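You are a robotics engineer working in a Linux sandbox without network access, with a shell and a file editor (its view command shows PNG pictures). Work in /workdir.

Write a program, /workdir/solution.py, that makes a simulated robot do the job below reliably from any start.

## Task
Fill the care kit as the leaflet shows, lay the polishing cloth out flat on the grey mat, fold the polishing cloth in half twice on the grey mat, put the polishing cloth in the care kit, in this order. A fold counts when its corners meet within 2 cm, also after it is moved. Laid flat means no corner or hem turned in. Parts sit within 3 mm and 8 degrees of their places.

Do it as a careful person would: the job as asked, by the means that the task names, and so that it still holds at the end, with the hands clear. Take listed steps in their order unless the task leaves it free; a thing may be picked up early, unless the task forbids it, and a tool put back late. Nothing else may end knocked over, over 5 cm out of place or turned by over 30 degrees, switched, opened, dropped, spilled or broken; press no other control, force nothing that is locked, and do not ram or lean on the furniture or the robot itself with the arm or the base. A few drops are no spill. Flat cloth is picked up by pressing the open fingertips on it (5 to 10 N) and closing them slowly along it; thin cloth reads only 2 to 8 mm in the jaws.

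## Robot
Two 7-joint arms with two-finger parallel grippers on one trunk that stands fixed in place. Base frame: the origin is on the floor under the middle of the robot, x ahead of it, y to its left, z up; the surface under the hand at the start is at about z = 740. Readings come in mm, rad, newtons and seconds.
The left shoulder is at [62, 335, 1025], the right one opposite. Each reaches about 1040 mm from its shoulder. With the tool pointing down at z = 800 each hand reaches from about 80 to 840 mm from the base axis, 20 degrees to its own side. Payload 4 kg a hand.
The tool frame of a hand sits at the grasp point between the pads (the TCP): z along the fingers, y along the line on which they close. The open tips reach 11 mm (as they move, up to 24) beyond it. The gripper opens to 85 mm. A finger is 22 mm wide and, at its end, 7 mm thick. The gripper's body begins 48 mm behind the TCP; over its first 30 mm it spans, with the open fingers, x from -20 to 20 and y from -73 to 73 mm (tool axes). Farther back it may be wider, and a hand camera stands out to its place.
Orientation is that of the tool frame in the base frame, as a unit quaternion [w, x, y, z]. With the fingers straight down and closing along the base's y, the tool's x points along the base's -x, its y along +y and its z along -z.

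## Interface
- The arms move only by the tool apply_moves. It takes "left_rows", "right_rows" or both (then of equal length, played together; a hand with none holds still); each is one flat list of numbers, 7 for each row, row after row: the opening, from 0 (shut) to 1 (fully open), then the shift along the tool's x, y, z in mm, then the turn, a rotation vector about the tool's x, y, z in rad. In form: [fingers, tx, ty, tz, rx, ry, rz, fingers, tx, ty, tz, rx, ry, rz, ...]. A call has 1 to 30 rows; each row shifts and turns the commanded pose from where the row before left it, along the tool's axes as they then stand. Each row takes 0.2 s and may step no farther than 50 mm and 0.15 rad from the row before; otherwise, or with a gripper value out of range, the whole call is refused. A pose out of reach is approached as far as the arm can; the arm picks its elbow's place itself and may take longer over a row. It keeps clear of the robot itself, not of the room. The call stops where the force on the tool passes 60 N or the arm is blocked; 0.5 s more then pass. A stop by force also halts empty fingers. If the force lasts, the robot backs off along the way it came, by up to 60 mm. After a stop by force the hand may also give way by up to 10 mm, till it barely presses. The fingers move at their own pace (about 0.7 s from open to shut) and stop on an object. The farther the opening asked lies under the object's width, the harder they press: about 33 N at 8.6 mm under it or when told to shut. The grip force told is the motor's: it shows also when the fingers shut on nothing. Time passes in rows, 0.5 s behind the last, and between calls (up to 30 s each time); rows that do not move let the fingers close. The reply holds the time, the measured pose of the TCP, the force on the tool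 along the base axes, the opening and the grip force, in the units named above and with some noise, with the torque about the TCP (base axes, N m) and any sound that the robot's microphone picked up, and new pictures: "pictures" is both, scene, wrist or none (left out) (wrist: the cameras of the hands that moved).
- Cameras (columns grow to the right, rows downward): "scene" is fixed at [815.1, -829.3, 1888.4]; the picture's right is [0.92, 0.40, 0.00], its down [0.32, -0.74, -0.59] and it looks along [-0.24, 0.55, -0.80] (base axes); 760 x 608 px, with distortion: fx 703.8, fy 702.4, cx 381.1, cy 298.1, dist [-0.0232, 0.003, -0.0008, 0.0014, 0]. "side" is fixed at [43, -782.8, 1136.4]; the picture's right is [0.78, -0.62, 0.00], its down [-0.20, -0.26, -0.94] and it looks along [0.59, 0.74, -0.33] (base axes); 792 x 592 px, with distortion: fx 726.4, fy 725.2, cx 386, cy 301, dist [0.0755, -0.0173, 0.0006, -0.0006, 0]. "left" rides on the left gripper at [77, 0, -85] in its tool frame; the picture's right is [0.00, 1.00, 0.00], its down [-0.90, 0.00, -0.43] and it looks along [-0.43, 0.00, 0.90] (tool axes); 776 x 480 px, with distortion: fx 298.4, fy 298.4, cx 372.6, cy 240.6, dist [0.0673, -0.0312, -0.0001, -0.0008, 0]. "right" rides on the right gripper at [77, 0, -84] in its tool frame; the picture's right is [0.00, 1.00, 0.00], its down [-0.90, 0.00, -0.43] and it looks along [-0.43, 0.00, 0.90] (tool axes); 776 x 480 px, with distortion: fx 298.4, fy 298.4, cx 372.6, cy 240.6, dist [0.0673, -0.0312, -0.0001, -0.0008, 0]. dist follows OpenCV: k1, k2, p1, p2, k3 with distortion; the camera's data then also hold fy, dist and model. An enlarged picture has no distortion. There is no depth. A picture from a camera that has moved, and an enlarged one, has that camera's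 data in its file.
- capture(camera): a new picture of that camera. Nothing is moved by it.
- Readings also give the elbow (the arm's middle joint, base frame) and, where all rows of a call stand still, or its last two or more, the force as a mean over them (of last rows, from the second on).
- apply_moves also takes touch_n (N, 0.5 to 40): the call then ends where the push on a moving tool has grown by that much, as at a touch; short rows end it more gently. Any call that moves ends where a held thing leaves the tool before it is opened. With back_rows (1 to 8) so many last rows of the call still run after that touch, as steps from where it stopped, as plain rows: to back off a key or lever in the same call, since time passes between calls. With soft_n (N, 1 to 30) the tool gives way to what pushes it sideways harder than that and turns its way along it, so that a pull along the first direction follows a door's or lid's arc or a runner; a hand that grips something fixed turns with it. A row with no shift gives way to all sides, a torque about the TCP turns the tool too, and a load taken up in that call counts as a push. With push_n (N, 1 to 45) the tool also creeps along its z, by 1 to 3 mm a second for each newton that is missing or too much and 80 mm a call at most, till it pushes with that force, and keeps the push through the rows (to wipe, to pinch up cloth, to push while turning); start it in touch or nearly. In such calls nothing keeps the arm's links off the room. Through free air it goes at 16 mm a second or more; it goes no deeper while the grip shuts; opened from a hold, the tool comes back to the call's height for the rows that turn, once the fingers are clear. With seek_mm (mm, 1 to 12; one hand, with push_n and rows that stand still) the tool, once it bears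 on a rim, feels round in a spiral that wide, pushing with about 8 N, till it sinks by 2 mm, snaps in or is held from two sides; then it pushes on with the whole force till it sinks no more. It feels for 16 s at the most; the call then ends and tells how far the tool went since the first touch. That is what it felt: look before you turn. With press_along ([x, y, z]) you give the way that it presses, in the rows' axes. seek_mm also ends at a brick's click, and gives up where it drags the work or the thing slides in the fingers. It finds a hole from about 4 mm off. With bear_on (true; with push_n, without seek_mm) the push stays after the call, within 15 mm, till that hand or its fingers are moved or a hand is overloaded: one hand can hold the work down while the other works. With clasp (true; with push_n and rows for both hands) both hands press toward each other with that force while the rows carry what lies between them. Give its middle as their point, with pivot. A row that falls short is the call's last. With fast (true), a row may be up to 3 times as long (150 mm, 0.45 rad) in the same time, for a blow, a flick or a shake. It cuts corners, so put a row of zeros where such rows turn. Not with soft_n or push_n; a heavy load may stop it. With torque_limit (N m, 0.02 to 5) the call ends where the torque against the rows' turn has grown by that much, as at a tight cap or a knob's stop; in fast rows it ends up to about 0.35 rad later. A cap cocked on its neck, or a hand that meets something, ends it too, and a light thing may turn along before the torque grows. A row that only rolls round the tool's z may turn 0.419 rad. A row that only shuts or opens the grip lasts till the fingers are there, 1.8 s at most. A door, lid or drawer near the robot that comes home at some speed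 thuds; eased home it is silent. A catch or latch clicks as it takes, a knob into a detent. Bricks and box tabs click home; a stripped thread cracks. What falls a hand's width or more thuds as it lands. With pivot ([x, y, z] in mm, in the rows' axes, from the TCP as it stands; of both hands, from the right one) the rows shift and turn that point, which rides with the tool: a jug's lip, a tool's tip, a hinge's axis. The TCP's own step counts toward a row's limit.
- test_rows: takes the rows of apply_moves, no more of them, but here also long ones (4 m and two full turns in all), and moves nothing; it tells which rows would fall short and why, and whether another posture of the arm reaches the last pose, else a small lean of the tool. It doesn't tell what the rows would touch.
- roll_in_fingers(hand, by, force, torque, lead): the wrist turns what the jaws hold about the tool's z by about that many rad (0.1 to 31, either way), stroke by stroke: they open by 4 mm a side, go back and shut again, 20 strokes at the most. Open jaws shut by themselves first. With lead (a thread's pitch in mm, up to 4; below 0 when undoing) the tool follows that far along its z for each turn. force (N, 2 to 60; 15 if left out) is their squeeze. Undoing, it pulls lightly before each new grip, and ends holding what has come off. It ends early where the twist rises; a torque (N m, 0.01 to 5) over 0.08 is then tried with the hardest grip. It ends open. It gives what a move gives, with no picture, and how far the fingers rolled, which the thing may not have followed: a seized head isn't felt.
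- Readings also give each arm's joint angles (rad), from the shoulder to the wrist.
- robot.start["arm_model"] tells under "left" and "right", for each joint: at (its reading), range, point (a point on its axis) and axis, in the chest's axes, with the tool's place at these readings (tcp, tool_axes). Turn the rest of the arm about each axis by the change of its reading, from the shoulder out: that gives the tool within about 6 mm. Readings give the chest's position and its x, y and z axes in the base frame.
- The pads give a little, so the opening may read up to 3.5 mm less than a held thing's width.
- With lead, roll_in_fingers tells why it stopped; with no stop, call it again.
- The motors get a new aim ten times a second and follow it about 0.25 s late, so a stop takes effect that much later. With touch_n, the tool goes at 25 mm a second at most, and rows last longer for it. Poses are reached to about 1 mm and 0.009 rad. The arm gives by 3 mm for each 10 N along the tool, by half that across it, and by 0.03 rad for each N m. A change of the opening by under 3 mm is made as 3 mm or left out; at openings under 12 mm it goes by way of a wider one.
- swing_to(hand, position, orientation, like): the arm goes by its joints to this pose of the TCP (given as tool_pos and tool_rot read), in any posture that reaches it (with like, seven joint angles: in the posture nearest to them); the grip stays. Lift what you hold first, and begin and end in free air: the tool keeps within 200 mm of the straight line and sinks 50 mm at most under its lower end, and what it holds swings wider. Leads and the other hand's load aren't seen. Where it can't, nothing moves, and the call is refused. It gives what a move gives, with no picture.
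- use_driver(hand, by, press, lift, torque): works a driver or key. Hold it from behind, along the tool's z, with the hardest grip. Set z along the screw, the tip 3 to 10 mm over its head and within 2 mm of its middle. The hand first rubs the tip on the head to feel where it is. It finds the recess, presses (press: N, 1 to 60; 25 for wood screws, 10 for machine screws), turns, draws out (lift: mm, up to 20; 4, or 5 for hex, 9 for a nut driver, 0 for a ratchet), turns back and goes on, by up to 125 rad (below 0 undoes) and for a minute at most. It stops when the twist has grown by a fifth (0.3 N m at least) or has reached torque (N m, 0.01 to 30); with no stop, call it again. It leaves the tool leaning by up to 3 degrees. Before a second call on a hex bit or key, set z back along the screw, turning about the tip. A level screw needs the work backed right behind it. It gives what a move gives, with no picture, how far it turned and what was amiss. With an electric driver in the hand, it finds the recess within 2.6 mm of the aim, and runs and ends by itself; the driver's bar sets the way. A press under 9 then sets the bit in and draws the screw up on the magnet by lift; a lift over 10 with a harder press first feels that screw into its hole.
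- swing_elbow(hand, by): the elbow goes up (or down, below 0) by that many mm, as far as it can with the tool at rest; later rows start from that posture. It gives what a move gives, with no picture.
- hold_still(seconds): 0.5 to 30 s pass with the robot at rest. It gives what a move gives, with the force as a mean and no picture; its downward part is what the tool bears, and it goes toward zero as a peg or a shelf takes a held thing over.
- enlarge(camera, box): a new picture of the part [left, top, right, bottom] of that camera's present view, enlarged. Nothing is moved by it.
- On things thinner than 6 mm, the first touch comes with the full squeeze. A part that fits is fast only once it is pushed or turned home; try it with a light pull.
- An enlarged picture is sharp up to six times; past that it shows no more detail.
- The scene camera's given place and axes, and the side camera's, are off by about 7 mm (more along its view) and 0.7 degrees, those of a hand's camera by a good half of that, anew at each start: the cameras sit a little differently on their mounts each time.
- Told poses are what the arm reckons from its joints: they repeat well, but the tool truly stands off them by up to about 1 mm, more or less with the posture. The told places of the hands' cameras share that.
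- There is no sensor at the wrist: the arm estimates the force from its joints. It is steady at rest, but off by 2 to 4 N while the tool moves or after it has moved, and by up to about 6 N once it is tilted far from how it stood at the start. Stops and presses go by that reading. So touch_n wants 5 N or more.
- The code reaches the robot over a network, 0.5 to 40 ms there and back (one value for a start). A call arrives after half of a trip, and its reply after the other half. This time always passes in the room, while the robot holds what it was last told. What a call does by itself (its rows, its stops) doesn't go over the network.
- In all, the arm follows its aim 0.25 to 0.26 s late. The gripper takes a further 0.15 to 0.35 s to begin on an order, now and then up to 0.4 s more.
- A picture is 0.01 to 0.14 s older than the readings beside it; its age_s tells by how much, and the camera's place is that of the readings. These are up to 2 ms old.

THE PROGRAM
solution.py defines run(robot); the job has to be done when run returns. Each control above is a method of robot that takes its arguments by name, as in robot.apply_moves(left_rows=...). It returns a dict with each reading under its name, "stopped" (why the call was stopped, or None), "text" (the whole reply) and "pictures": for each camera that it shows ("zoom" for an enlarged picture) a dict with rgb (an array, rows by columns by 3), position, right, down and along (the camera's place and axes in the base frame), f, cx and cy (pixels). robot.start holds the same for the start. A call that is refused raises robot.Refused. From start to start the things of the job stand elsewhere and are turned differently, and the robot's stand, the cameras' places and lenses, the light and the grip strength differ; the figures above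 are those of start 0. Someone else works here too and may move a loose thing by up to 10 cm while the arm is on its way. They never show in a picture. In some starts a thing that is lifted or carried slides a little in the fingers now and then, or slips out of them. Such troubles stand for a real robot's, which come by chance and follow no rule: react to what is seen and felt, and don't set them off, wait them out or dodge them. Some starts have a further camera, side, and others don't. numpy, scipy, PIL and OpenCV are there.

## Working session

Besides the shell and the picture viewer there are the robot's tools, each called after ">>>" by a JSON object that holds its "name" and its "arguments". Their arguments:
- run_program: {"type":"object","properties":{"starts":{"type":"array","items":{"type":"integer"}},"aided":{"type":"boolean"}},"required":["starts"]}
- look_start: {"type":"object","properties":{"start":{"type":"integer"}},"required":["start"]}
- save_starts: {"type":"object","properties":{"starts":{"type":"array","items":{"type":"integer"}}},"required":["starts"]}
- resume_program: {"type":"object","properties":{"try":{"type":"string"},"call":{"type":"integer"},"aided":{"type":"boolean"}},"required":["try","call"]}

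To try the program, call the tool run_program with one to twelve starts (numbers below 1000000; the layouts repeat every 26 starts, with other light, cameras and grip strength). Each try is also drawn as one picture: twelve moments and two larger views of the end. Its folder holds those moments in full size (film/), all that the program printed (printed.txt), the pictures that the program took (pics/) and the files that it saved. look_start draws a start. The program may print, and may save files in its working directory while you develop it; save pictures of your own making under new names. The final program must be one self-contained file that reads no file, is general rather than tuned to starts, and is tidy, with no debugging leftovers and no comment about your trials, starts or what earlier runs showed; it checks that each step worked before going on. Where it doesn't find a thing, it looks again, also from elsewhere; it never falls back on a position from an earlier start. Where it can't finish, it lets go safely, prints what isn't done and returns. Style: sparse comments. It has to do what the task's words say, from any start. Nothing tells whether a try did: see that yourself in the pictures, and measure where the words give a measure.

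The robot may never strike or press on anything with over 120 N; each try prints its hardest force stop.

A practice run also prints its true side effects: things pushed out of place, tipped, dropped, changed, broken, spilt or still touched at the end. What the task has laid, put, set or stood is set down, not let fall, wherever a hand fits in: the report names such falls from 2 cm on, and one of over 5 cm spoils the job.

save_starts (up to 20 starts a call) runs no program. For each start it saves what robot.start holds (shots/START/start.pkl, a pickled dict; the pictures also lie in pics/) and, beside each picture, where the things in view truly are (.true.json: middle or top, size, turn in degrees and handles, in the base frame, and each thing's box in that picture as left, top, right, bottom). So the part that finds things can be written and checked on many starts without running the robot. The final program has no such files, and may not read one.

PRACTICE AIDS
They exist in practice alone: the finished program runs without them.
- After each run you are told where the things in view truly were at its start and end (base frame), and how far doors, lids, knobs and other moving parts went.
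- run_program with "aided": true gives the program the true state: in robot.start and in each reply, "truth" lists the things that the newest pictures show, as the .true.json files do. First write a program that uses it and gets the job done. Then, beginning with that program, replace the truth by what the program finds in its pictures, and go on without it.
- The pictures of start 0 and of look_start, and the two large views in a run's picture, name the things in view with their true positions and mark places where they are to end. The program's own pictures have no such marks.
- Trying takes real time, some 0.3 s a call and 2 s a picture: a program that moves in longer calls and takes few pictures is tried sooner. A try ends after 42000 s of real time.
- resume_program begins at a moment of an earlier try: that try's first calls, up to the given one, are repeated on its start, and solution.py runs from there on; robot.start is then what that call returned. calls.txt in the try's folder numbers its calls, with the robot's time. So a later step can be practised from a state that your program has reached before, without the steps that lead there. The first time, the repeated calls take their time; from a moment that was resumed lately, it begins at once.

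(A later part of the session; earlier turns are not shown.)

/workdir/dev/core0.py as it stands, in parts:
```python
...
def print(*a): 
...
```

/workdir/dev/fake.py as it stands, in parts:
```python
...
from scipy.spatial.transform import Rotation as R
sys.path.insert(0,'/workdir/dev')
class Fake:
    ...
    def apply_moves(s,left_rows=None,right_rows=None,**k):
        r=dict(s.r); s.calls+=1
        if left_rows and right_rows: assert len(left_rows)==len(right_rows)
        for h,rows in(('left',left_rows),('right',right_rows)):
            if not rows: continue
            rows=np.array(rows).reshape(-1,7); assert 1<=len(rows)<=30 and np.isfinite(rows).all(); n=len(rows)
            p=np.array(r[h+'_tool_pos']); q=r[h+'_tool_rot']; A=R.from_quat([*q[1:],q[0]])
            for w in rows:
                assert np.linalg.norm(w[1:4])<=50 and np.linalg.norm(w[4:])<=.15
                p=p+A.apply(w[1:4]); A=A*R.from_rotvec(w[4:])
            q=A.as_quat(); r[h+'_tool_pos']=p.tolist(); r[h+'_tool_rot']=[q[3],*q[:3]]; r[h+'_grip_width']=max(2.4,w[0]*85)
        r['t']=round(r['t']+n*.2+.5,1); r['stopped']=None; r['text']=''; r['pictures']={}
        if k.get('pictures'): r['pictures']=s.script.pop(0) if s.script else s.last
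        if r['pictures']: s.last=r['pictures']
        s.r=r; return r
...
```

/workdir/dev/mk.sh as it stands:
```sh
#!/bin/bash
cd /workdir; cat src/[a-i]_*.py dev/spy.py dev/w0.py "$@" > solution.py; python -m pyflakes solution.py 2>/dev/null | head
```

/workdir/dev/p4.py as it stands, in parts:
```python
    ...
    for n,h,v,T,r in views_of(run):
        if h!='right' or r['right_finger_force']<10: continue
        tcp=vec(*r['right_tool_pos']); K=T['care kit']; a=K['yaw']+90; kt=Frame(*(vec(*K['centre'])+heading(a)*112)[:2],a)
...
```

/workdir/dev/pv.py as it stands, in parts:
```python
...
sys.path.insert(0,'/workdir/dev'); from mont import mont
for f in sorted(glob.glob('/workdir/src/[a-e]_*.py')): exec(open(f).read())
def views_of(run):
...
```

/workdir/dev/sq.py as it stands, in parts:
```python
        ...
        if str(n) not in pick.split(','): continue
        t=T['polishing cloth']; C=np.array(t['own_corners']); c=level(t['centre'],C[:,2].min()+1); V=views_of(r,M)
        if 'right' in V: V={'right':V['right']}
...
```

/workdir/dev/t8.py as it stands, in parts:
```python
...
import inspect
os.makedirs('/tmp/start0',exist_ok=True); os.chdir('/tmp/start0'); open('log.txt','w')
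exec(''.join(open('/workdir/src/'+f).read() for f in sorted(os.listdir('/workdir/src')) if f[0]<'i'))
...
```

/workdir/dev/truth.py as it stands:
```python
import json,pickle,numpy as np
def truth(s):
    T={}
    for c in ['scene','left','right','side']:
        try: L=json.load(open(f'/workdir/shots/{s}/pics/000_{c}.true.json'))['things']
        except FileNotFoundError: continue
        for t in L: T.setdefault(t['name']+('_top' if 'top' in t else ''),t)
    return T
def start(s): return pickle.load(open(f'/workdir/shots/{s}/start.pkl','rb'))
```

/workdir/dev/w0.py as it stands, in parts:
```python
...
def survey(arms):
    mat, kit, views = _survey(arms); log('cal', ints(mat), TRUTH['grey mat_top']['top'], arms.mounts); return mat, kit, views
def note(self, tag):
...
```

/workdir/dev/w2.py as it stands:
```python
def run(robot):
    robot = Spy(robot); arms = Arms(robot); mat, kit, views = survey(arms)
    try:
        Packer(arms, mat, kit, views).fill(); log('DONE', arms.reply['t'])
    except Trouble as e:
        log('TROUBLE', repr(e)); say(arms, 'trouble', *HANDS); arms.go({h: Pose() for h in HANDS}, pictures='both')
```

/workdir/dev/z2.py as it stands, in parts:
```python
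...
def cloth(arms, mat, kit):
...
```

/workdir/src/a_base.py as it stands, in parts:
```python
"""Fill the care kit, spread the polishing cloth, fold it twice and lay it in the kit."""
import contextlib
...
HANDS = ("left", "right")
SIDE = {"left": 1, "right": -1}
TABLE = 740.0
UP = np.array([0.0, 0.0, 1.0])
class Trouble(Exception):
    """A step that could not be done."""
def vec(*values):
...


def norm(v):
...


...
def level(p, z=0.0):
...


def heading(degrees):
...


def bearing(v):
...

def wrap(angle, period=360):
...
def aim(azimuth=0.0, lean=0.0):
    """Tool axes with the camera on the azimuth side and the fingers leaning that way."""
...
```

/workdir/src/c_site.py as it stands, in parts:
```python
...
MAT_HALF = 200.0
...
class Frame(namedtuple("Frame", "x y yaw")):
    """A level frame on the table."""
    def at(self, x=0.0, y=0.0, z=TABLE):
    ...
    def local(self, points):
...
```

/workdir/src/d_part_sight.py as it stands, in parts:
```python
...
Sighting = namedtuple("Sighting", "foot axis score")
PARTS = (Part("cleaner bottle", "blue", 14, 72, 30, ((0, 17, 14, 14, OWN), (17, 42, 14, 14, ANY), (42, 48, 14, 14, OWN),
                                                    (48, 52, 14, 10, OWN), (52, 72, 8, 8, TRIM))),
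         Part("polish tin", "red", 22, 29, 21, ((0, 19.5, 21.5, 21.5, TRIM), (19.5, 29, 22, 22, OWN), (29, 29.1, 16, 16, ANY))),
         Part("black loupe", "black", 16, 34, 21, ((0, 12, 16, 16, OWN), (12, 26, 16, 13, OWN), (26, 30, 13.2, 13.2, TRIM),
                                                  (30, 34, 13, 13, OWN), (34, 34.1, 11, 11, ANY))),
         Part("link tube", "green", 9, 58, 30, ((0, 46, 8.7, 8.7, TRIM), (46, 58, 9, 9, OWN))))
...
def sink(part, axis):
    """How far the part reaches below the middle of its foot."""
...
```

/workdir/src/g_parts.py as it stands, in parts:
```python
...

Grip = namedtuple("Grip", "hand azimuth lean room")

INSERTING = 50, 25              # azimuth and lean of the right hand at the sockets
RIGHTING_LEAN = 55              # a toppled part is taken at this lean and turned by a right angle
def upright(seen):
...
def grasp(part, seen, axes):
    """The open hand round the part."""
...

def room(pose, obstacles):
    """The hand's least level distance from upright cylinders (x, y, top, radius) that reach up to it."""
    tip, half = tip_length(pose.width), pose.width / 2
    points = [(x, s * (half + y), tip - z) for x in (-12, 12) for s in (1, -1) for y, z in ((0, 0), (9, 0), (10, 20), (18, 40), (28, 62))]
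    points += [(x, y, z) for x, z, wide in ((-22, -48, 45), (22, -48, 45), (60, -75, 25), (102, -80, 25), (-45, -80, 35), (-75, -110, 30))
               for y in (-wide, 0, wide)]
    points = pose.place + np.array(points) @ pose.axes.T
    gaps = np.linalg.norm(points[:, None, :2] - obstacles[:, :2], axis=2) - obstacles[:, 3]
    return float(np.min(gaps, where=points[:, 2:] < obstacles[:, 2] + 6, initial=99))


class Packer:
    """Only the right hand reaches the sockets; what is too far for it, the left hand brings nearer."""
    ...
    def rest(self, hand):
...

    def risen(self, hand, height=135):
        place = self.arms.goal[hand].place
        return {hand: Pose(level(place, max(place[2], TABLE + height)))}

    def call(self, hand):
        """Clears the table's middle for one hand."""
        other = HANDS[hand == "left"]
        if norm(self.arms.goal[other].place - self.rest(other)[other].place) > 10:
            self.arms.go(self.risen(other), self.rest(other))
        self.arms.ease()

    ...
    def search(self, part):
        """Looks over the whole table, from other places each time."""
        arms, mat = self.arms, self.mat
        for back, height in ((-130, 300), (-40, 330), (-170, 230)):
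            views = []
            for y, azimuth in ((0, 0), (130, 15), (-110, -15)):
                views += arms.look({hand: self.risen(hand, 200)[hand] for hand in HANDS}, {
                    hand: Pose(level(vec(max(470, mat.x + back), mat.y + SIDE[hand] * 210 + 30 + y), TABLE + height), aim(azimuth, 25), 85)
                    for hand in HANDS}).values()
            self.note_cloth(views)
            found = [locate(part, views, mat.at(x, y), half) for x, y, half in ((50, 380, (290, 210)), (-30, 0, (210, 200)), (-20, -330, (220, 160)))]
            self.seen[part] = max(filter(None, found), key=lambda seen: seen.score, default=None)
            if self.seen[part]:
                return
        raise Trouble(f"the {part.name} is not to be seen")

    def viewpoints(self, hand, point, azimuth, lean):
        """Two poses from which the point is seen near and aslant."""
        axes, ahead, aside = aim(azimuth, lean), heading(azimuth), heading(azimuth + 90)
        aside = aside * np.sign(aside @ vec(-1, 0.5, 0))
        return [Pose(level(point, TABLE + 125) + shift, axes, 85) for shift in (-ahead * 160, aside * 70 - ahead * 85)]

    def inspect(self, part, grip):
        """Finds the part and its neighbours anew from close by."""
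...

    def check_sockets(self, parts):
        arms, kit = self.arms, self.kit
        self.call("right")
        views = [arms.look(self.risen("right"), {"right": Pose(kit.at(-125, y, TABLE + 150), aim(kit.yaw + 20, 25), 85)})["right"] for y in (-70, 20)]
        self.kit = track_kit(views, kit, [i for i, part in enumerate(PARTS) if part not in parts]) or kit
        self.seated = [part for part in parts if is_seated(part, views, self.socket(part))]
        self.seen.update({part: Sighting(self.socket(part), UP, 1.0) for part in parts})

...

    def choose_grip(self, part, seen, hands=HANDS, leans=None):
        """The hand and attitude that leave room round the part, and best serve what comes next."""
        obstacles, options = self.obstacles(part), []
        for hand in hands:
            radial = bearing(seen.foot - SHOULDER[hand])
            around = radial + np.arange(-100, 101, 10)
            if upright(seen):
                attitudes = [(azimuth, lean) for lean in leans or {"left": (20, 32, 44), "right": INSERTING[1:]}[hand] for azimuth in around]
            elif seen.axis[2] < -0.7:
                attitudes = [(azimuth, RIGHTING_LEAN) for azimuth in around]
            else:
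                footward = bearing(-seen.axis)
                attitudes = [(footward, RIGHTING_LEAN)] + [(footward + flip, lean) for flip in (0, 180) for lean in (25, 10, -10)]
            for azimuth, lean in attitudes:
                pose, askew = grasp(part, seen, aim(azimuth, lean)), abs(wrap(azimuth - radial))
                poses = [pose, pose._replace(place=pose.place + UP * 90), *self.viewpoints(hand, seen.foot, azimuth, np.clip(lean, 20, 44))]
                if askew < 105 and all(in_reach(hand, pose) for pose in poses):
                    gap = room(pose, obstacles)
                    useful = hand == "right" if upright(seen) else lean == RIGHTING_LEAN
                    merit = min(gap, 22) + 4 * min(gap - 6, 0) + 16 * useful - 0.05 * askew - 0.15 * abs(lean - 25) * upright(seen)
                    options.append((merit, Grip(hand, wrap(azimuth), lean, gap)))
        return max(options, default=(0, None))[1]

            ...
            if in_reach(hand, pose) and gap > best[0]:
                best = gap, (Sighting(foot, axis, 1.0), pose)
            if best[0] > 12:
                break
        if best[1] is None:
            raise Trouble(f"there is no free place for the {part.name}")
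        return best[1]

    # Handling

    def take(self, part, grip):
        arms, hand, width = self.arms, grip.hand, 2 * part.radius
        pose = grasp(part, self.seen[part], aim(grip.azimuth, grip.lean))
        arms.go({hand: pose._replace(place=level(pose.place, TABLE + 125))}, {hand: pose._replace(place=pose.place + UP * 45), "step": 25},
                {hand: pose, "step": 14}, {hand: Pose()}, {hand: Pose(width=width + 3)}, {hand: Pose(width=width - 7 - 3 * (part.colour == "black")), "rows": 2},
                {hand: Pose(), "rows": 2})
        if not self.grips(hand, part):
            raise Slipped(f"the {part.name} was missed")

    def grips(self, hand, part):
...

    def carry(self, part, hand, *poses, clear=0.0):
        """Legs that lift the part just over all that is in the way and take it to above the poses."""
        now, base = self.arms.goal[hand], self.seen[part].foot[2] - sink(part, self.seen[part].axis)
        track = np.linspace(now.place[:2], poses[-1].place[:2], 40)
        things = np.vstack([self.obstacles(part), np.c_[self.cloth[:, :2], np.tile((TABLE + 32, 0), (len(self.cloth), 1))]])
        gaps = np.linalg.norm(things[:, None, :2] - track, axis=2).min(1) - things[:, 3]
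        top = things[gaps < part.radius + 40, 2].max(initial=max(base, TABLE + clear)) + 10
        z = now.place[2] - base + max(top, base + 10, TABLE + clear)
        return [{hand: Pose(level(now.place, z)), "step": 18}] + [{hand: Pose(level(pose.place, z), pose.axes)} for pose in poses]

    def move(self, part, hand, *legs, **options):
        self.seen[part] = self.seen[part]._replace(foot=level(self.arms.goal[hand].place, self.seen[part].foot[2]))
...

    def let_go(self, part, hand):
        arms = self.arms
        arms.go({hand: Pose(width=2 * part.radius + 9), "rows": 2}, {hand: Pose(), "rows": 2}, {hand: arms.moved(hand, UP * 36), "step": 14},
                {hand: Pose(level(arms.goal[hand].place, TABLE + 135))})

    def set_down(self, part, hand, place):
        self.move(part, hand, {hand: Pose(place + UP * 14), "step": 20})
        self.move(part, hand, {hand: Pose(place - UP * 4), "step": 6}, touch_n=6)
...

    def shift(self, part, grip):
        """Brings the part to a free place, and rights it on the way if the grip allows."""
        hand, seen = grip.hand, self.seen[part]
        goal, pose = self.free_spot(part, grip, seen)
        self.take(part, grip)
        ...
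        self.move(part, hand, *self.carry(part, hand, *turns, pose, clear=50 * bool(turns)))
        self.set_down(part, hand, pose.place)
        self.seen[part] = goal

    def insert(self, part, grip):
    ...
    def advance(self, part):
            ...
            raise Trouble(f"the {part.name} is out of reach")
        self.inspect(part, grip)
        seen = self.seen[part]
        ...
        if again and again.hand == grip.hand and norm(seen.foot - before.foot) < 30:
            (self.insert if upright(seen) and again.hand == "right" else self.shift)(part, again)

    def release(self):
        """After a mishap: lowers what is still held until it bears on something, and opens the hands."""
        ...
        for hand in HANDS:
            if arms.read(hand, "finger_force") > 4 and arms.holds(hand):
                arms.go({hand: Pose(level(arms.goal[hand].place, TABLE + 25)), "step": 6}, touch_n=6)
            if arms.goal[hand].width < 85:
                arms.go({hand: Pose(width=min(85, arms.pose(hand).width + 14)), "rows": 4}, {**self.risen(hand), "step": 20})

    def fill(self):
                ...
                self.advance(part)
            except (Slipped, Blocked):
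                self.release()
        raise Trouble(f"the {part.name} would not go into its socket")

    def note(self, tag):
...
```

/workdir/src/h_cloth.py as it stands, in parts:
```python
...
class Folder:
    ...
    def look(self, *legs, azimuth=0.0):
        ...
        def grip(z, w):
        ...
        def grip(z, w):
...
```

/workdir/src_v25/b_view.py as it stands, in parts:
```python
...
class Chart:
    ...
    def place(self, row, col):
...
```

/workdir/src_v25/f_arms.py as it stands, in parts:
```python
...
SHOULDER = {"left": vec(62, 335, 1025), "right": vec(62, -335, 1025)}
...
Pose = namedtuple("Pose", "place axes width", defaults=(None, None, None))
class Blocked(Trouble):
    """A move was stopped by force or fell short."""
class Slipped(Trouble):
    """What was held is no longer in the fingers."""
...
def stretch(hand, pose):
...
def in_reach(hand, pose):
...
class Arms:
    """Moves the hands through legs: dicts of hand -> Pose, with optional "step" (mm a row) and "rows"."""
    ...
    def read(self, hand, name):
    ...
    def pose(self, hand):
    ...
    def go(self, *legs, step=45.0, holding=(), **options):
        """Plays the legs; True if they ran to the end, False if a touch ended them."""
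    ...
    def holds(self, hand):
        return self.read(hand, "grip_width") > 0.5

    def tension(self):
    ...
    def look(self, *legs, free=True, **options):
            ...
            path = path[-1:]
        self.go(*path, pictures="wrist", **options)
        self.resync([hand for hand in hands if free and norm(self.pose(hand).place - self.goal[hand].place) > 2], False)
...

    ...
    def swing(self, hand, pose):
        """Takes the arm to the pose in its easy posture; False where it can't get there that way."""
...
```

```bash
cd /workdir; python - <<'E'
s=open('src/f_arms.py').read()
s=s.replace('''        return self.read(hand, "grip_width") > 0.5
''','''        """Shut fingers hold cloth if they stand apart at all; fingers round a part, if they press."""
        return self.read(hand, "grip_width") > 0.5 if self.goal[hand].width < 1 else self.read(hand, "finger_force") > 4
''')
open('src/f_arms.py','w').write(s)
s=open('src/g_parts.py').read()
old=s[s.index("        if not self.grips(hand, part):"):s.index("    def carry(")]
s=s.replace(old,'''        if not arms.holds(hand) or arms.pose(hand).width > width + 4:
            raise Slipped(f"the {part.name} was missed")

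''')
old=s[s.index("    def move(self"):s.index("    def let_go")]
s=s.replace(old,'''    def move(self, hand, *legs, **options):
        return self.arms.go(*legs, step=30, holding=[hand], **options)

''')
s=s.replace("self.move(part, hand,","self.move(hand,")
s=s.replace('''            if arms.read(hand, "finger_force") > 4 and arms.holds(hand):''','''            if arms.holds(hand):''')
s=s.replace('''            except (Slipped, Blocked):
                self.release()
''','''            except (Slipped, Blocked):
                self.release()
                self.seen[part] = None
''')
open('src/g_parts.py','w').write(s)
E
cat > dev/t9.py <<'E'
# dry run of the parts stage with true places instead of pictures
import sys,os,time,inspect; sys.path.insert(0,'/workdir/dev')
from fake import Fake
from truth import start,truth
os.makedirs('/tmp/start0',exist_ok=True); os.chdir('/tmp/start0'); open('log.txt','w')
exec(''.join(open('/workdir/src/'+f).read() for f in sorted(os.listdir('/workdir/src')) if f[0]<'j'))
W={}
def cloth_mask(views,chart):
    m=np.zeros(chart.points.shape[:2],np.uint8); C=np.array(T['polishing cloth']['corners']+T['polishing cloth']['own_corners'])[:,:2]
    cv2.fillConvexPoly(m,cv2.convexHull(np.int32((C-chart.origin[:2])/chart.cell)[:,::-1].copy()),1); return m
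def locate(part,views,centre,half):
    s=W[part]; return s if (abs(s.foot-centre)[:2]<half).all() else None
track_kit=lambda v,k,e:k
foot_in_hand=lambda p,v,f,a:f
def is_seated(p,v,f): W[p]=Sighting(f,UP,1); return True
class F(Fake):
    def apply_moves(s,**k):
        for h in HANDS:
            rows=k.get(h+'_rows')
            if not rows: continue
            p=np.array(s.r[h+'_tool_pos']); q=s.r[h+'_tool_rot']; A=Rotation.from_quat([*q[1:],q[0]]); L=[]
            for w in np.reshape(rows,(-1,7)):
                p=p+A.apply(w[1:4]); A=A*Rotation.from_rotvec(w[4:]); L.append(stretch(h,Pose(p,A.as_matrix())))
            if max(L)>712 or min(L)<280: print('   reach',h,int(min(L)),int(max(L)),[f.function for f in inspect.stack()[2:6]])
        k.pop('pictures',None); r=Fake.apply_moves(s,**k); r['left_finger_force']=r['right_finger_force']=20; return r
Arms.look=lambda self,*legs,free=True,**o:(self.go(*legs,**o),{h:None for h in HANDS})[1]
Arms.ease=lambda self:None
_shift=Packer.shift
def shift(self,part,grip):
    _shift(self,part,grip); W[part]=self.seen[part]; OUT.append(f"{grip.hand[0]}{grip.azimuth:.0f}/{grip.lean}/{grip.room:.0f}>{np.round(self.mat.local(W[part].foot)).astype(int)}")
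Packer.shift=shift
_ins=Packer.insert
def ins(self,part,grip): _ins(self,part,grip); OUT.append(f"IN-{part.colour[:3]}{grip.azimuth:.0f}/{grip.room:.0f}")
Packer.insert=ins
rng=np.random.default_rng(1)
for s in range(26):
    T=truth(s); mx,my=T['grey mat_top']['top'][:2]; rb=F(start(s)); arms=Arms(rb); mat=Frame(mx,my,0); kit=Frame(mx+92,my-322,0); OUT=[]
    for h in HANDS: arms.swing(h,Pose(vec(520,SIDE[h]*230,1000),aim(0,28)))
    for p in PARTS: W[p]=Sighting(level(T[p.name]['centre'],740),UP,1)
    if len(sys.argv)>1:
        p=PARTS[s%4]; ax=heading(rng.uniform(0,360)) if s%7 else -UP; W[p]=Sighting(mat.at(rng.uniform(-170,100),rng.uniform(-380,200))+UP*sink(p,ax),ax,1); OUT.append(f"{np.round(mat.local(W[p].foot))} {bearing(-ax):.0f}")
    t=time.time()
    try: Packer(arms,mat,kit,[]).fill()
    except Trouble as e: OUT.append(repr(e))
    print(s,rb.r['t'],'cpu %.1f'%(time.time()-t),*OUT)
E
python dev/t9.py 2>&1 | cut -c1-220
```

```text
0 122.7 cpu 0.4 IN-blu42/43 IN-red48/67 l-4/20/99>[-85 230] IN-bla47/99 l2/20/99>[-85 230] IN-gre47/99
1 138.7 cpu 0.4 l-2/20/51>[-185  230] IN-blu50/93 l7/20/99>[-185  230] IN-red50/88 IN-bla43/22 l-4/20/99>[-185  230] IN-gre50/99
2 138.8 cpu 0.6 IN-blu52/99 l-7/20/37>[-145  230] IN-red50/99 l-2/20/99>[-145  230] IN-bla50/99 l1/20/99>[-145  230] IN-gre50/99
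3 154.0 cpu 0.5 l-8/20/26>[-185  230] IN-blu50/99 l-3/20/36>[-185  230] IN-red50/99 l4/20/99>[-185  230] IN-bla50/99 l-5/20/99>[-185  230] IN-gre50/99
4 121.9 cpu 0.4 IN-blu51/32 l-3/20/74>[-125  230] IN-red55/68 IN-bla48/89 l27/20/99>[-85 230] IN-gre52/99
5 121.3 cpu 0.4 IN-blu58/73 l-7/20/97>[-45 230] IN-red50/46 l8/20/99>[-45 230] IN-bla50/50 IN-gre57/99
6 121.2 cpu 0.4 l6/20/50>[-85  90] IN-blu42/99 IN-red50/43 IN-bla58/99 l1/20/99>[-85 230] IN-gre50/99
7 107.4 cpu 0.3 IN-blu57/99 IN-red55/64 IN-bla48/99 l-11/20/99>[-45 230] IN-gre48/99
8 138.8 cpu 0.4 IN-blu54/98 l4/20/35>[-145  230] IN-red53/99 l-4/20/99>[-145  230] IN-bla53/99 l31/20/99>[-145  230] IN-gre53/99
9 139.7 cpu 0.5 l-3/20/34>[-45 330] IN-blu50/75 l-11/32/99>[-25 330] IN-red49/65 IN-bla51/99 l-9/20/99>[-85 230] IN-gre47/99
10 125.7 cpu 0.4 IN-blu46/67 l-10/32/99>[-85 230] IN-red47/99 l4/20/99>[-85 230] IN-bla47/99 IN-gre39/99
11 136.3 cpu 0.5 l21/20/30>[-165  310] IN-blu57/58 IN-red50/82 l-37/20/26>[-145  230] IN-bla53/99 l-3/20/99>[-145  230] IN-gre53/99
12 140.0 cpu 0.4 IN-blu53/99 l29/20/99>[-145  230] IN-red50/99 l-2/20/80>[-145  230] IN-bla50/99 l3/20/99>[-145  230] IN-gre50/99
13 140.1 cpu 0.5 l-12/20/32>[-85 230] IN-blu47/94 l-8/20/99>[-85 230] IN-red47/90 l7/20/81>[-85 230] IN-bla47/93 IN-gre54/99
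14 134.5 cpu 0.4 l5/20/31>[-45 230] IN-blu55/54 l-17/20/99>[-45 270] IN-red57/61 l-3/20/99>[-45 230] IN-bla55/75 IN-gre64/99
15 124.1 cpu 0.4 IN-blu56/26 l-1/20/97>[-165  230] IN-red59/79 IN-bla55/89 l-4/20/99>[-45 230] IN-gre50/99
16 121.2 cpu 0.3 l7/20/99>[-145  330] IN-blu61/54 IN-red53/63 l11/20/43>[-45 230] IN-bla50/69 IN-gre48/99
17 135.9 cpu 0.5 l6/20/99>[-85 310] IN-blu54/54 l4/20/99>[-85 330] IN-red54/61 IN-bla47/75 l-10/20/99>[-85 230] IN-gre50/99
18 137.8 cpu 0.4 IN-blu57/99 l-2/20/67>[-85 230] IN-red52/92 l28/20/99>[-85 230] IN-bla52/99 l10/20/99>[-85 230] IN-gre52/99
19 136.7 cpu 0.8 l59/20/99>[-145  110] IN-blu49/62 l6/20/26>[-185   90] IN-red51/87 IN-bla56/99 l14/20/99>[-145  230] IN-gre55/99
20 153.4 cpu 0.9 l37/20/37>[-145  230] IN-blu50/99 l3/20/50>[-145  230] IN-red50/99 l2/20/67>[-145  230] IN-bla50/99 l33/20/99>[-145  230] IN-gre50/99
21 141.2 cpu 1.0 IN-blu49/99 l-6/20/73>[-85 230] IN-red50/99 l-8/32/99>[-85 230] IN-bla50/99 l4/20/99>[-85 230] IN-gre50/99
22 124.7 cpu 0.9 IN-blu53/23 l2/20/99>[-145  330] IN-red55/40 l-6/20/50>[-145  330] IN-bla55/44 IN-gre49/99
23 106.8 cpu 0.7 IN-blu49/39 IN-red45/50 IN-bla52/99 l-14/20/99>[-85 230] IN-gre47/99
24 123.3 cpu 0.9 IN-blu60/51 l5/20/99>[-25 330] IN-red49/59 l-0/20/99>[-25 230] IN-bla44/44 IN-gre51/99
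25 139.7 cpu 1.0 l-6/20/49>[-165  330] IN-blu58/58 l-5/20/99>[-185  310] IN-red59/61 IN-bla50/34 l-2/20/99>[-145  230] IN-gre53/99
```

```bash
cd /workdir; python dev/t9.py lying 2>&1 | cut -c1-220; dev/mk.sh dev/w2.py
```

```text
0 193.7 cpu 0.8 [-32. 171.] 0 r41/55/99>[-150  256] r135/25/79>[-109  257] l-48/10/50>[-94 195] l-104/55/21>[-85 230] IN-blu47/95 IN-red48/67 l-4/20/99>[-85 230] IN-bla47/99 l2/20/99>[-85 230] IN-gre47/99
   reach right 663 807 ['<lambda>', 'inspect', 'advance', 'fill']
1 163.2 cpu 0.8 [  86. -199.] -128 l-2/20/51>[-185  230] IN-blu50/93 r52/25/-1>[-194  102] r127/55/99>[-185   90] IN-red42/99 IN-bla43/22 l-4/20/99>[-185  230] IN-gre50/99
2 148.9 cpu 0.6 [  53. -143.] -28 IN-blu52/99 l-7/20/37>[-145  230] IN-red50/99 l-28/55/41>[-145  230] IN-bla50/99 l1/20/99>[-145  230] IN-gre50/99
3 162.6 cpu 1.0 [-163.   57.] 18 l-8/20/32>[-185  230] IN-blu50/99 l-3/20/36>[-185  230] IN-red50/99 l4/20/99>[-185  230] IN-bla50/99 r18/55/99>[-185   90] IN-gre42/99
   reach right 704 712 ['let_go', 'set_down', 'shift', 'shift']
   reach right 390 712 ['<lambda>', 'inspect', 'advance', 'fill']
4 146.0 cpu 0.8 [-81.  77.] 14 r14/55/99>[-125  130] IN-blu50/99 l-3/20/74>[-125  230] IN-red55/68 IN-bla48/89 l27/20/99>[-85 230] IN-gre52/99
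5 133.9 cpu 0.5 [ -48. -302.] -71 IN-blu58/73 l-71/55/41>[-45 230] IN-red50/46 l8/20/99>[-45 230] IN-bla50/50 IN-gre57/99
   reach right 696 712 ['let_go', 'set_down', 'shift', 'shift']
   reach right 440 729 ['<lambda>', 'search', 'advance', 'fill']
6 92.9 cpu 0.5 [-115. -228.] -35 l6/20/50>[-145  330] IN-blu58/54 IN-red50/99 r-35/-10/6>[-158  241] Trouble('the black loupe is out of reach')
   reach left 499 730 ['move', 'shift', 'shift', 'advance']
7 135.3 cpu 0.5 [  33. -217.] 0 IN-blu57/99 IN-red55/64 IN-bla48/99 l-29/55/11>[-52 202] l-105/55/99>[-45 230] IN-gre48/99
8 157.6 cpu 0.7 [ 95. 178.] -5 l-5/55/9>[-145  230] IN-blu53/99 l4/20/35>[-145  230] IN-red53/99 l-4/20/99>[-145  230] IN-bla53/99 l31/20/99>[-145  230] IN-gre53/99
9 148.4 cpu 0.6 [ -24. -219.] 81 l-3/20/34>[-45 330] IN-blu50/75 r81/55/24>[-165  150] IN-red48/85 IN-bla51/99 l-9/20/99>[-85 230] IN-gre47/99
10 172.7 cpu 0.6 [ 92. -81.] -122 IN-blu46/67 l-10/32/99>[-85 230] IN-red47/99 r58/25/99>[-117  242] l-47/10/99>[-89 214] l-104/55/99>[-85 230] IN-bla47/99 IN-gre39/99
11 182.5 cpu 1.0 [-2. 70.] -138 l21/20/30>[-165  310] IN-blu57/58 IN-red50/84 l-7/20/99>[-145  230] IN-bla53/99 r42/25/99>[-164  112] l-50/10/99>[-147  201] l-93/55/99>[-145  230] IN-gre53/99
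   reach right 470 722 ['<lambda>', 'search', 'advance', 'fill']
12 31.4 cpu 0.2 [  78. -357.] 41 r41/25/23>[-212  254] Trouble('the cleaner bottle is out of reach')
13 188.7 cpu 0.7 [ -46. -344.] 10 l-12/20/32>[-85 230] IN-blu47/94 r10/10/45>[-95 241] l-48/25/80>[-89 216] l-104/55/10>[-85 230] IN-red47/90 l7/20/81>[-85 230] IN-bla47/93 IN-gre54/99
14 111.7 cpu 0.8 [  3. 115.] 0 l5/20/99>[-45 230] IN-blu55/77 l-17/20/99>[-45 230] IN-red55/65 r47/55/99>[-117  102] r137/25/99>[-97 122] Trouble('the black loupe is out of reach')
   reach left 255 458 ['<lambda>', 'inspect', 'advance', 'fill']
15 131.8 cpu 0.5 [-100.  107.] 33 IN-blu46/82 l-1/20/99>[-165  230] IN-red59/79 IN-bla55/99 l33/55/99>[-45 230] IN-gre50/99
16 129.1 cpu 0.5 [-32.  57.] 3 l3/55/99>[-145  330] IN-blu61/54 IN-red53/63 l11/20/43>[-45 230] IN-bla50/69 IN-gre48/99
   reach right 701 713 ['let_go', 'set_down', 'shift', 'shift']
   reach right 440 728 ['<lambda>', 'search', 'advance', 'fill']
17 66.7 cpu 0.3 [51. 16.] -127 l6/20/99>[-85 310] IN-blu54/54 r53/25/99>[-176  239] Trouble('the polish tin is out of reach')
18 146.4 cpu 0.9 [-118.   85.] 103 IN-blu57/99 l-2/20/99>[-85 230] IN-red52/99 r103/55/99>[-125  130] IN-bla50/99 l10/20/99>[-85 230] IN-gre52/99
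19 141.7 cpu 1.2 [-148.  116.] -111 l59/20/99>[-145  110] IN-blu49/62 l6/20/99>[-45 170] IN-red47/51 IN-bla56/25 l-111/55/99>[-145  230] IN-gre55/99
   reach right 685 825 ['<lambda>', 'inspect', 'advance', 'fill']
20 177.9 cpu 1.2 [  67. -106.] 130 r-50/25/47>[-168  158] r130/55/99>[-145  130] IN-blu45/99 l3/20/50>[-145  230] IN-red50/99 l2/20/67>[-145  230] IN-bla50/99 l33/20/99>[-145  230] IN-gre50/99
   reach left 492 763 ['move', 'shift', 'shift', 'advance']
21 169.5 cpu 0.7 [ -96. -376.] 0 IN-blu49/99 l-58/55/25>[-87 216] l-99/55/38>[-85 230] IN-red50/99 l-8/32/99>[-85 230] IN-bla50/99 l4/20/99>[-85 230] IN-gre50/99
22 132.3 cpu 0.6 [ 24. 105.] 52 IN-blu53/23 l2/20/99>[-145  330] IN-red55/40 r52/55/99>[-165  130] IN-bla46/84 IN-gre49/99
23 116.3 cpu 0.4 [-112.   -9.] -79 IN-blu49/39 IN-red45/50 IN-bla52/99 l-79/55/99>[-85 230] IN-gre47/99
   reach right 647 786 ['<lambda>', 'inspect', 'advance', 'fill']
24 160.8 cpu 0.7 [  90. -293.] 110 r-70/25/2>[-105  140] r124/55/99>[-85 110] IN-blu39/99 l5/20/99>[-25 330] IN-red49/59 l-0/20/99>[-25 230] IN-bla44/44 IN-gre51/99
25 146.8 cpu 0.6 [  72. -135.] -6 l-6/20/99>[-165  330] IN-blu58/58 r-6/55/37>[-165   90] IN-red47/99 IN-bla50/34 l-2/20/99>[-145  230] IN-gre53/99
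```

```bash
cd /workdir; python - <<'E'
s=open('src/g_parts.py').read()
s=s.replace('Grip = namedtuple("Grip", "hand azimuth lean room")','Grip = namedtuple("Grip", "hand azimuth lean room useful")')
old=s[s.index("    def viewpoints("):s.index("    def check_sockets(")]
new='''    def viewpoints(self, hand, point):
        """Two poses in reach from which the point is seen near and aslant."""
        for offset in (0, -40, 40, -80, 80, -110):
            for lean in (25, 44):
                azimuth = bearing(point - SHOULDER[hand]) + offset
                ahead, aside = heading(azimuth), heading(azimuth + 90)
                shifts = -ahead * 160, aside * np.sign(aside @ vec(-1, 0.5, 0)) * 70 - ahead * 85
                poses = [Pose(level(point, TABLE + 125) + shift, aim(azimuth, lean), 85) for shift in shifts]
                if all(in_reach(hand, pose) for pose in poses):
                    return poses
        raise Blocked("a part cannot be looked at")

    def inspect(self, part, hand):
        """Finds the part and its neighbours anew from close by."""
        point = self.seen[part].foot
        self.call(hand)
        views = [self.arms.look(*self.risen(hand), {hand: pose})[hand] for pose in self.viewpoints(hand, point)]
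        self.seen[part] = locate(part, views, point, (130, 130))
        for other, seen in self.seen.items():
            if other is not part and other not in self.seated:
                found = locate(other, views, point, (130, 130))
                self.seen[other] = found if found and found.score > 0.6 else seen

'''
s=s.replace(old,new).replace("self.inspect(part, grip)","self.inspect(part, grip.hand)")
old=s[s.index("    def risen("):s.index("    def call(")]
new='''    def risen(self, *hands, height=125):
        """The leg, if one is needed, that lifts the hands clear of the parts."""
        places = {hand: self.arms.goal[hand].place for hand in hands}
        leg = {hand: Pose(level(place, TABLE + height)) for hand, place in places.items() if place[2] < TABLE + height - 5}
        return [{**leg, "step": 25}] if leg else []

'''
s=s.replace(old,new)
s=s.replace("self.arms.go(self.risen(other), self.rest(other))","self.arms.go(*self.risen(other), self.rest(other))")
s=s.replace("arms.look({hand: self.risen(hand, 200)[hand] for hand in HANDS}, {","arms.look(*self.risen(*HANDS, height=170), {")
s=s.replace('arms.look(self.risen("right"), {','arms.look(*self.risen("right"), {')
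s=s.replace('{**self.risen(hand), "step": 20})','*self.risen(hand))')
s=s.replace('''                {hand: Pose(level(arms.goal[hand].place, TABLE + 135))})

    def set_down''','''                *self.risen(hand))

    def set_down''')
old=s[s.index("    def choose_grip("):s.index("    # Handling")]
new='''    def choose_grip(self, part, seen):
        """The hand and attitude that leave room round the part; a useful grip can insert it or, if toppled, right it."""
        obstacles, options = self.obstacles(part), []
        for hand in HANDS:
            radial = bearing(seen.foot - SHOULDER[hand])
            around = radial + np.arange(-100, 101, 10)
            if upright(seen):
                attitudes = [(azimuth, lean) for lean in {"left": (20, 32, 44), "right": INSERTING[1:]}[hand] for azimuth in around]
            elif seen.axis[2] < -0.7:
                attitudes = [(azimuth, RIGHTING_LEAN) for azimuth in around]
            else:
                footward = bearing(-seen.axis)
                attitudes = [(footward, RIGHTING_LEAN)] + [(footward + flip, lean) for flip in (0, 180) for lean in (25, 10, -10)]
            for azimuth, lean in attitudes:
                pose, askew = grasp(part, seen, aim(azimuth, lean)), abs(wrap(azimuth - radial))
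                if askew < 105 and workable(hand, pose):
                    gap = room(pose, obstacles)
                    useful = hand == "right" if upright(seen) else lean == RIGHTING_LEAN
                    merit = min(gap, 22) + 4 * min(gap - 6, 0) + 16 * useful - 0.05 * askew - 0.15 * abs(lean - 25) * upright(seen)
                    options.append((merit, Grip(hand, wrap(azimuth), lean, gap, useful)))
        return max(options, default=(0, None))[1]

    def free_spot(self, part, grip):
        """A bare place from which the part can be taken usefully; gives the part's pose there, the hand's and its azimuth."""
        hand, seen, others = grip.hand, self.seen[part], self.obstacles(part)
        held, righting = grasp(part, seen, aim(grip.azimuth, grip.lean)), grip.lean == RIGHTING_LEAN

        def merit(spot):
            bare = min(np.linalg.norm(self.cloth[:, :2] - spot[:2], axis=1).min(initial=200),
                       (np.linalg.norm(others[:, :2] - spot[:2], axis=1) - others[:, 3]).min() - 25) - part.radius
            y = self.mat.local(spot)[1] - MAT_HALF
            return min(bare, 45) + 3 * min(bare - 15, 0) + 8 * (y > 0) - 15 * (abs(y) < part.radius + 4) - 0.05 * abs(spot[0] - 530)

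        best = -np.inf, None
        for spot in sorted((self.mat.at(x, y) for x in range(-175, -20, 25) for y in range(80, 340, 25)), key=merit, reverse=True):
            for offset in (-90, 90, -75, 75) if righting else (0, -30, 30, -60, 60, -85, 85, -100, 100):
                azimuth = bearing(spot - SHOULDER[hand]) + SIDE[hand] * offset
                axes = aim(azimuth, grip.lean - 90 * righting)
                spin = axes @ held.axes.T
                axis = spin @ seen.axis
                goal = Sighting(spot + UP * sink(part, axis) - level(axis) * part.height / 2, axis, 1.0)
                pose = Pose(goal.foot + spin @ (held.place - seen.foot), axes, held.width)
                onward = all(workable(hand, pose._replace(axes=aim(azimuth, lean))) for lean in (grip.lean, grip.lean - 45 * righting)) \\
                    and workable(hand, pose) and self.choose_grip(part, goal)
                gap = min(room(pose, others), onward.room, 20) - 25 * (not onward.useful) if onward else -np.inf
                if gap > 12:
                    return goal, pose, azimuth
                best = max(best, (gap, (goal, pose, azimuth)), key=lambda option: option[0])
        if best[1] is None:
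            raise Trouble(f"there is no free place for the {part.name}")
        return best[1]

'''
s=s.replace(old,new)
s=s.replace('''def room(pose''','''def workable(hand, pose):
    return in_reach(hand, pose) and in_reach(hand, pose._replace(place=level(pose.place, TABLE + 125)))


def room(pose''')
old=s[s.index("        hand, seen = grip.hand, self.seen[part]\n        goal, pose = self.free_spot"):s.index("        self.set_down(part, hand, pose.place)")]
new='''        hand = grip.hand
        goal, pose, azimuth = self.free_spot(part, grip)
        self.take(part, grip)
        turning = [Pose(pose.place, aim(azimuth, grip.lean))] * (grip.lean == RIGHTING_LEAN)
        self.move(hand, *self.carry(part, hand, *turning, pose, clear=50 * len(turning)))
'''
s=s.replace(old,new)
s=s.replace('''if upright(seen) and again.hand == "right" else''','''if upright(seen) and again.useful else''')
s=s.replace("vec(max(470, mat.x + back), mat.y + SIDE[hand] * 210 + 30 + y)","vec(max(470, mat.x + back), np.clip(mat.y, -40, 30) + SIDE[hand] * 210 + 30 + y)")
open('src/g_parts.py','w').write(s)
E
python dev/t9.py lying 2>&1 | cut -c1-200; python dev/t9.py | grep -c IN-gre; python dev/t9.py | grep reach; dev/mk.sh dev/w2.py
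```

```text
0 155.1 cpu 0.6 [-32. 171.] 0 r41/55/99>[-178  252] r141/55/85>[-150  230] IN-blu51/99 IN-red48/67 l-4/20/99>[-75 230] IN-bla47/99 l2/20/99>[-75 230] IN-gre47/99
1 161.8 cpu 0.6 [  86. -199.] -128 l-2/20/51>[-175  230] IN-blu49/83 r52/25/-1>[-178  216] l-101/55/50>[-175  230] IN-red49/79 IN-bla43/22 l-4/20/99>[-175  230] IN-gre49/99
2 143.7 cpu 0.5 [  53. -143.] -28 IN-blu52/99 l-7/20/37>[-125  230] IN-red49/99 l-28/55/41>[-125  230] IN-bla49/99 l1/20/99>[-125  230] IN-gre49/99
3 158.1 cpu 0.6 [-163.   57.] 18 l-8/20/32>[-175  230] IN-blu49/99 l-3/20/36>[-175  230] IN-red49/99 l4/20/99>[-175  230] IN-bla49/99 r18/55/99>[-175  105] IN-gre42/99
4 141.4 cpu 0.5 [-81.  77.] 14 r14/55/99>[-150  130] IN-blu51/99 l-3/20/74>[-125  230] IN-red55/68 IN-bla48/89 l7/20/99>[-75 230] IN-gre52/99
5 129.3 cpu 0.4 [ -48. -302.] -71 IN-blu58/73 l-71/55/41>[-25 230] IN-red49/58 l8/20/99>[-50 230] IN-bla50/46 IN-gre57/99
6 155.8 cpu 0.6 [-115. -228.] -35 l6/20/50>[-150  330] IN-blu58/59 IN-red50/99 r-35/-10/6>[-70 121] r72/55/99>[-75 105] IN-bla42/99 l1/20/99>[-75 230] IN-gre49/99
7 131.5 cpu 0.4 [  33. -217.] 0 IN-blu57/99 IN-red55/64 IN-bla48/99 l-29/55/11>[-34 203] l-109/55/99>[-25 230] IN-gre47/99
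8 152.0 cpu 0.6 [ 95. 178.] -5 l-5/55/9>[-125  230] IN-blu52/99 l4/20/35>[-125  230] IN-red52/99 l-4/20/99>[-125  230] IN-bla52/99 l11/20/99>[-125  230] IN-gre52/99
9 143.8 cpu 0.6 [ -24. -219.] 81 l-3/20/34>[-50 330] IN-blu50/73 r81/55/24>[-150  155] IN-red47/72 IN-bla51/99 l-9/20/99>[-75 230] IN-gre47/99
10 149.4 cpu 0.5 [ 92. -81.] -122 IN-blu46/67 l-10/32/99>[-75 230] IN-red47/99 r58/25/99>[-79 213] l-103/55/98>[-75 230] IN-bla47/99 IN-gre39/99
11 158.6 cpu 0.8 [-2. 70.] -138 l1/20/28>[-175  305] IN-blu58/62 IN-red50/84 l-7/20/99>[-125  230] IN-bla52/99 r42/25/99>[-129  201] l-98/55/99>[-125  230] IN-gre52/99
12 171.3 cpu 0.7 [  78. -357.] 41 r41/25/23>[-102  257] r49/55/99>[-125   80] IN-blu40/99 l9/20/99>[-125  230] IN-red49/99 l-2/20/80>[-125  230] IN-bla49/99 l3/20/99>[-125  230] IN-gre49/99
13 161.2 cpu 0.6 [ -46. -344.] 10 l8/20/25>[-75 230] IN-blu47/94 r10/25/46>[-65 241] r47/55/92>[-150  230] IN-red51/99 l7/20/81>[-75 230] IN-bla47/93 IN-gre54/99
14 150.0 cpu 0.5 [  3. 115.] 0 l5/20/99>[-25 230] IN-blu54/73 l23/20/99>[-25 230] IN-red54/60 r47/55/99>[-139   90] r143/55/99>[-125   80] IN-bla53/99 IN-gre64/99
15 122.6 cpu 0.4 [-100.  107.] 33 IN-blu46/82 l-1/20/99>[-175  230] IN-red59/84 IN-bla55/99 r33/55/99>[-150  230] IN-gre58/99
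   reach left 194 428 ['move', 'shift', 'shift', 'advance']
16 125.1 cpu 0.5 [-32.  57.] 3 l3/55/99>[-150  330] IN-blu62/58 IN-red53/63 l1/20/47>[-50 230] IN-bla51/73 IN-gre48/99
17 160.8 cpu 0.6 [51. 16.] -127 l6/20/99>[-75 330] IN-blu54/70 r53/25/99>[-101  316] l-95/55/89>[-75 330] IN-red54/58 IN-bla47/75 l-10/20/99>[-75 230] IN-gre49/99
18 141.0 cpu 0.5 [-118.   85.] 103 IN-blu57/99 l-2/20/99>[-75 230] IN-red52/99 r103/55/99>[-150  105] IN-bla50/99 l10/20/99>[-75 230] IN-gre52/99
19 136.9 cpu 6.3 [-148.  116.] -111 l19/20/99>[-150  105] IN-blu49/67 l6/20/99>[-50 155] IN-red46/40 IN-bla56/25 l-111/55/99>[-125  230] IN-gre54/99
20 177.1 cpu 0.7 [  67. -106.] 130 r-50/25/47>[-132  195] l-101/55/24>[-125  230] IN-blu49/99 l3/20/50>[-125  230] IN-red49/99 l2/20/67>[-125  230] IN-bla49/99 l13/20/99>[-125  230] IN-gre49/99
21 164.5 cpu 0.6 [ -96. -376.] 0 IN-blu49/99 l-58/55/25>[-78 216] l-104/55/21>[-75 230] IN-red49/99 l-8/32/99>[-75 230] IN-bla49/99 l4/20/99>[-75 230] IN-gre49/99
22 128.1 cpu 0.4 [ 24. 105.] 52 IN-blu53/23 l2/20/99>[-150  330] IN-red55/41 r52/55/99>[-175  130] IN-bla47/91 IN-gre49/99
23 111.5 cpu 0.4 [-112.   -9.] -79 IN-blu49/39 IN-red45/50 IN-bla52/99 l-79/55/99>[-75 230] IN-gre47/99
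24 161.8 cpu 0.6 [  90. -293.] 110 r-70/25/2>[-35 195] l-106/55/39>[-25 230] IN-blu44/46 l5/20/99>[-25 330] IN-red49/59 l-0/20/99>[-25 230] IN-bla44/44 IN-gre51/99
25 141.8 cpu 0.5 [  72. -135.] -6 l-6/20/99>[-175  305] IN-blu58/58 r-6/55/37>[-175   80] IN-red47/99 IN-bla50/34 l-2/20/99>[-125  230] IN-gre52/99
26
```

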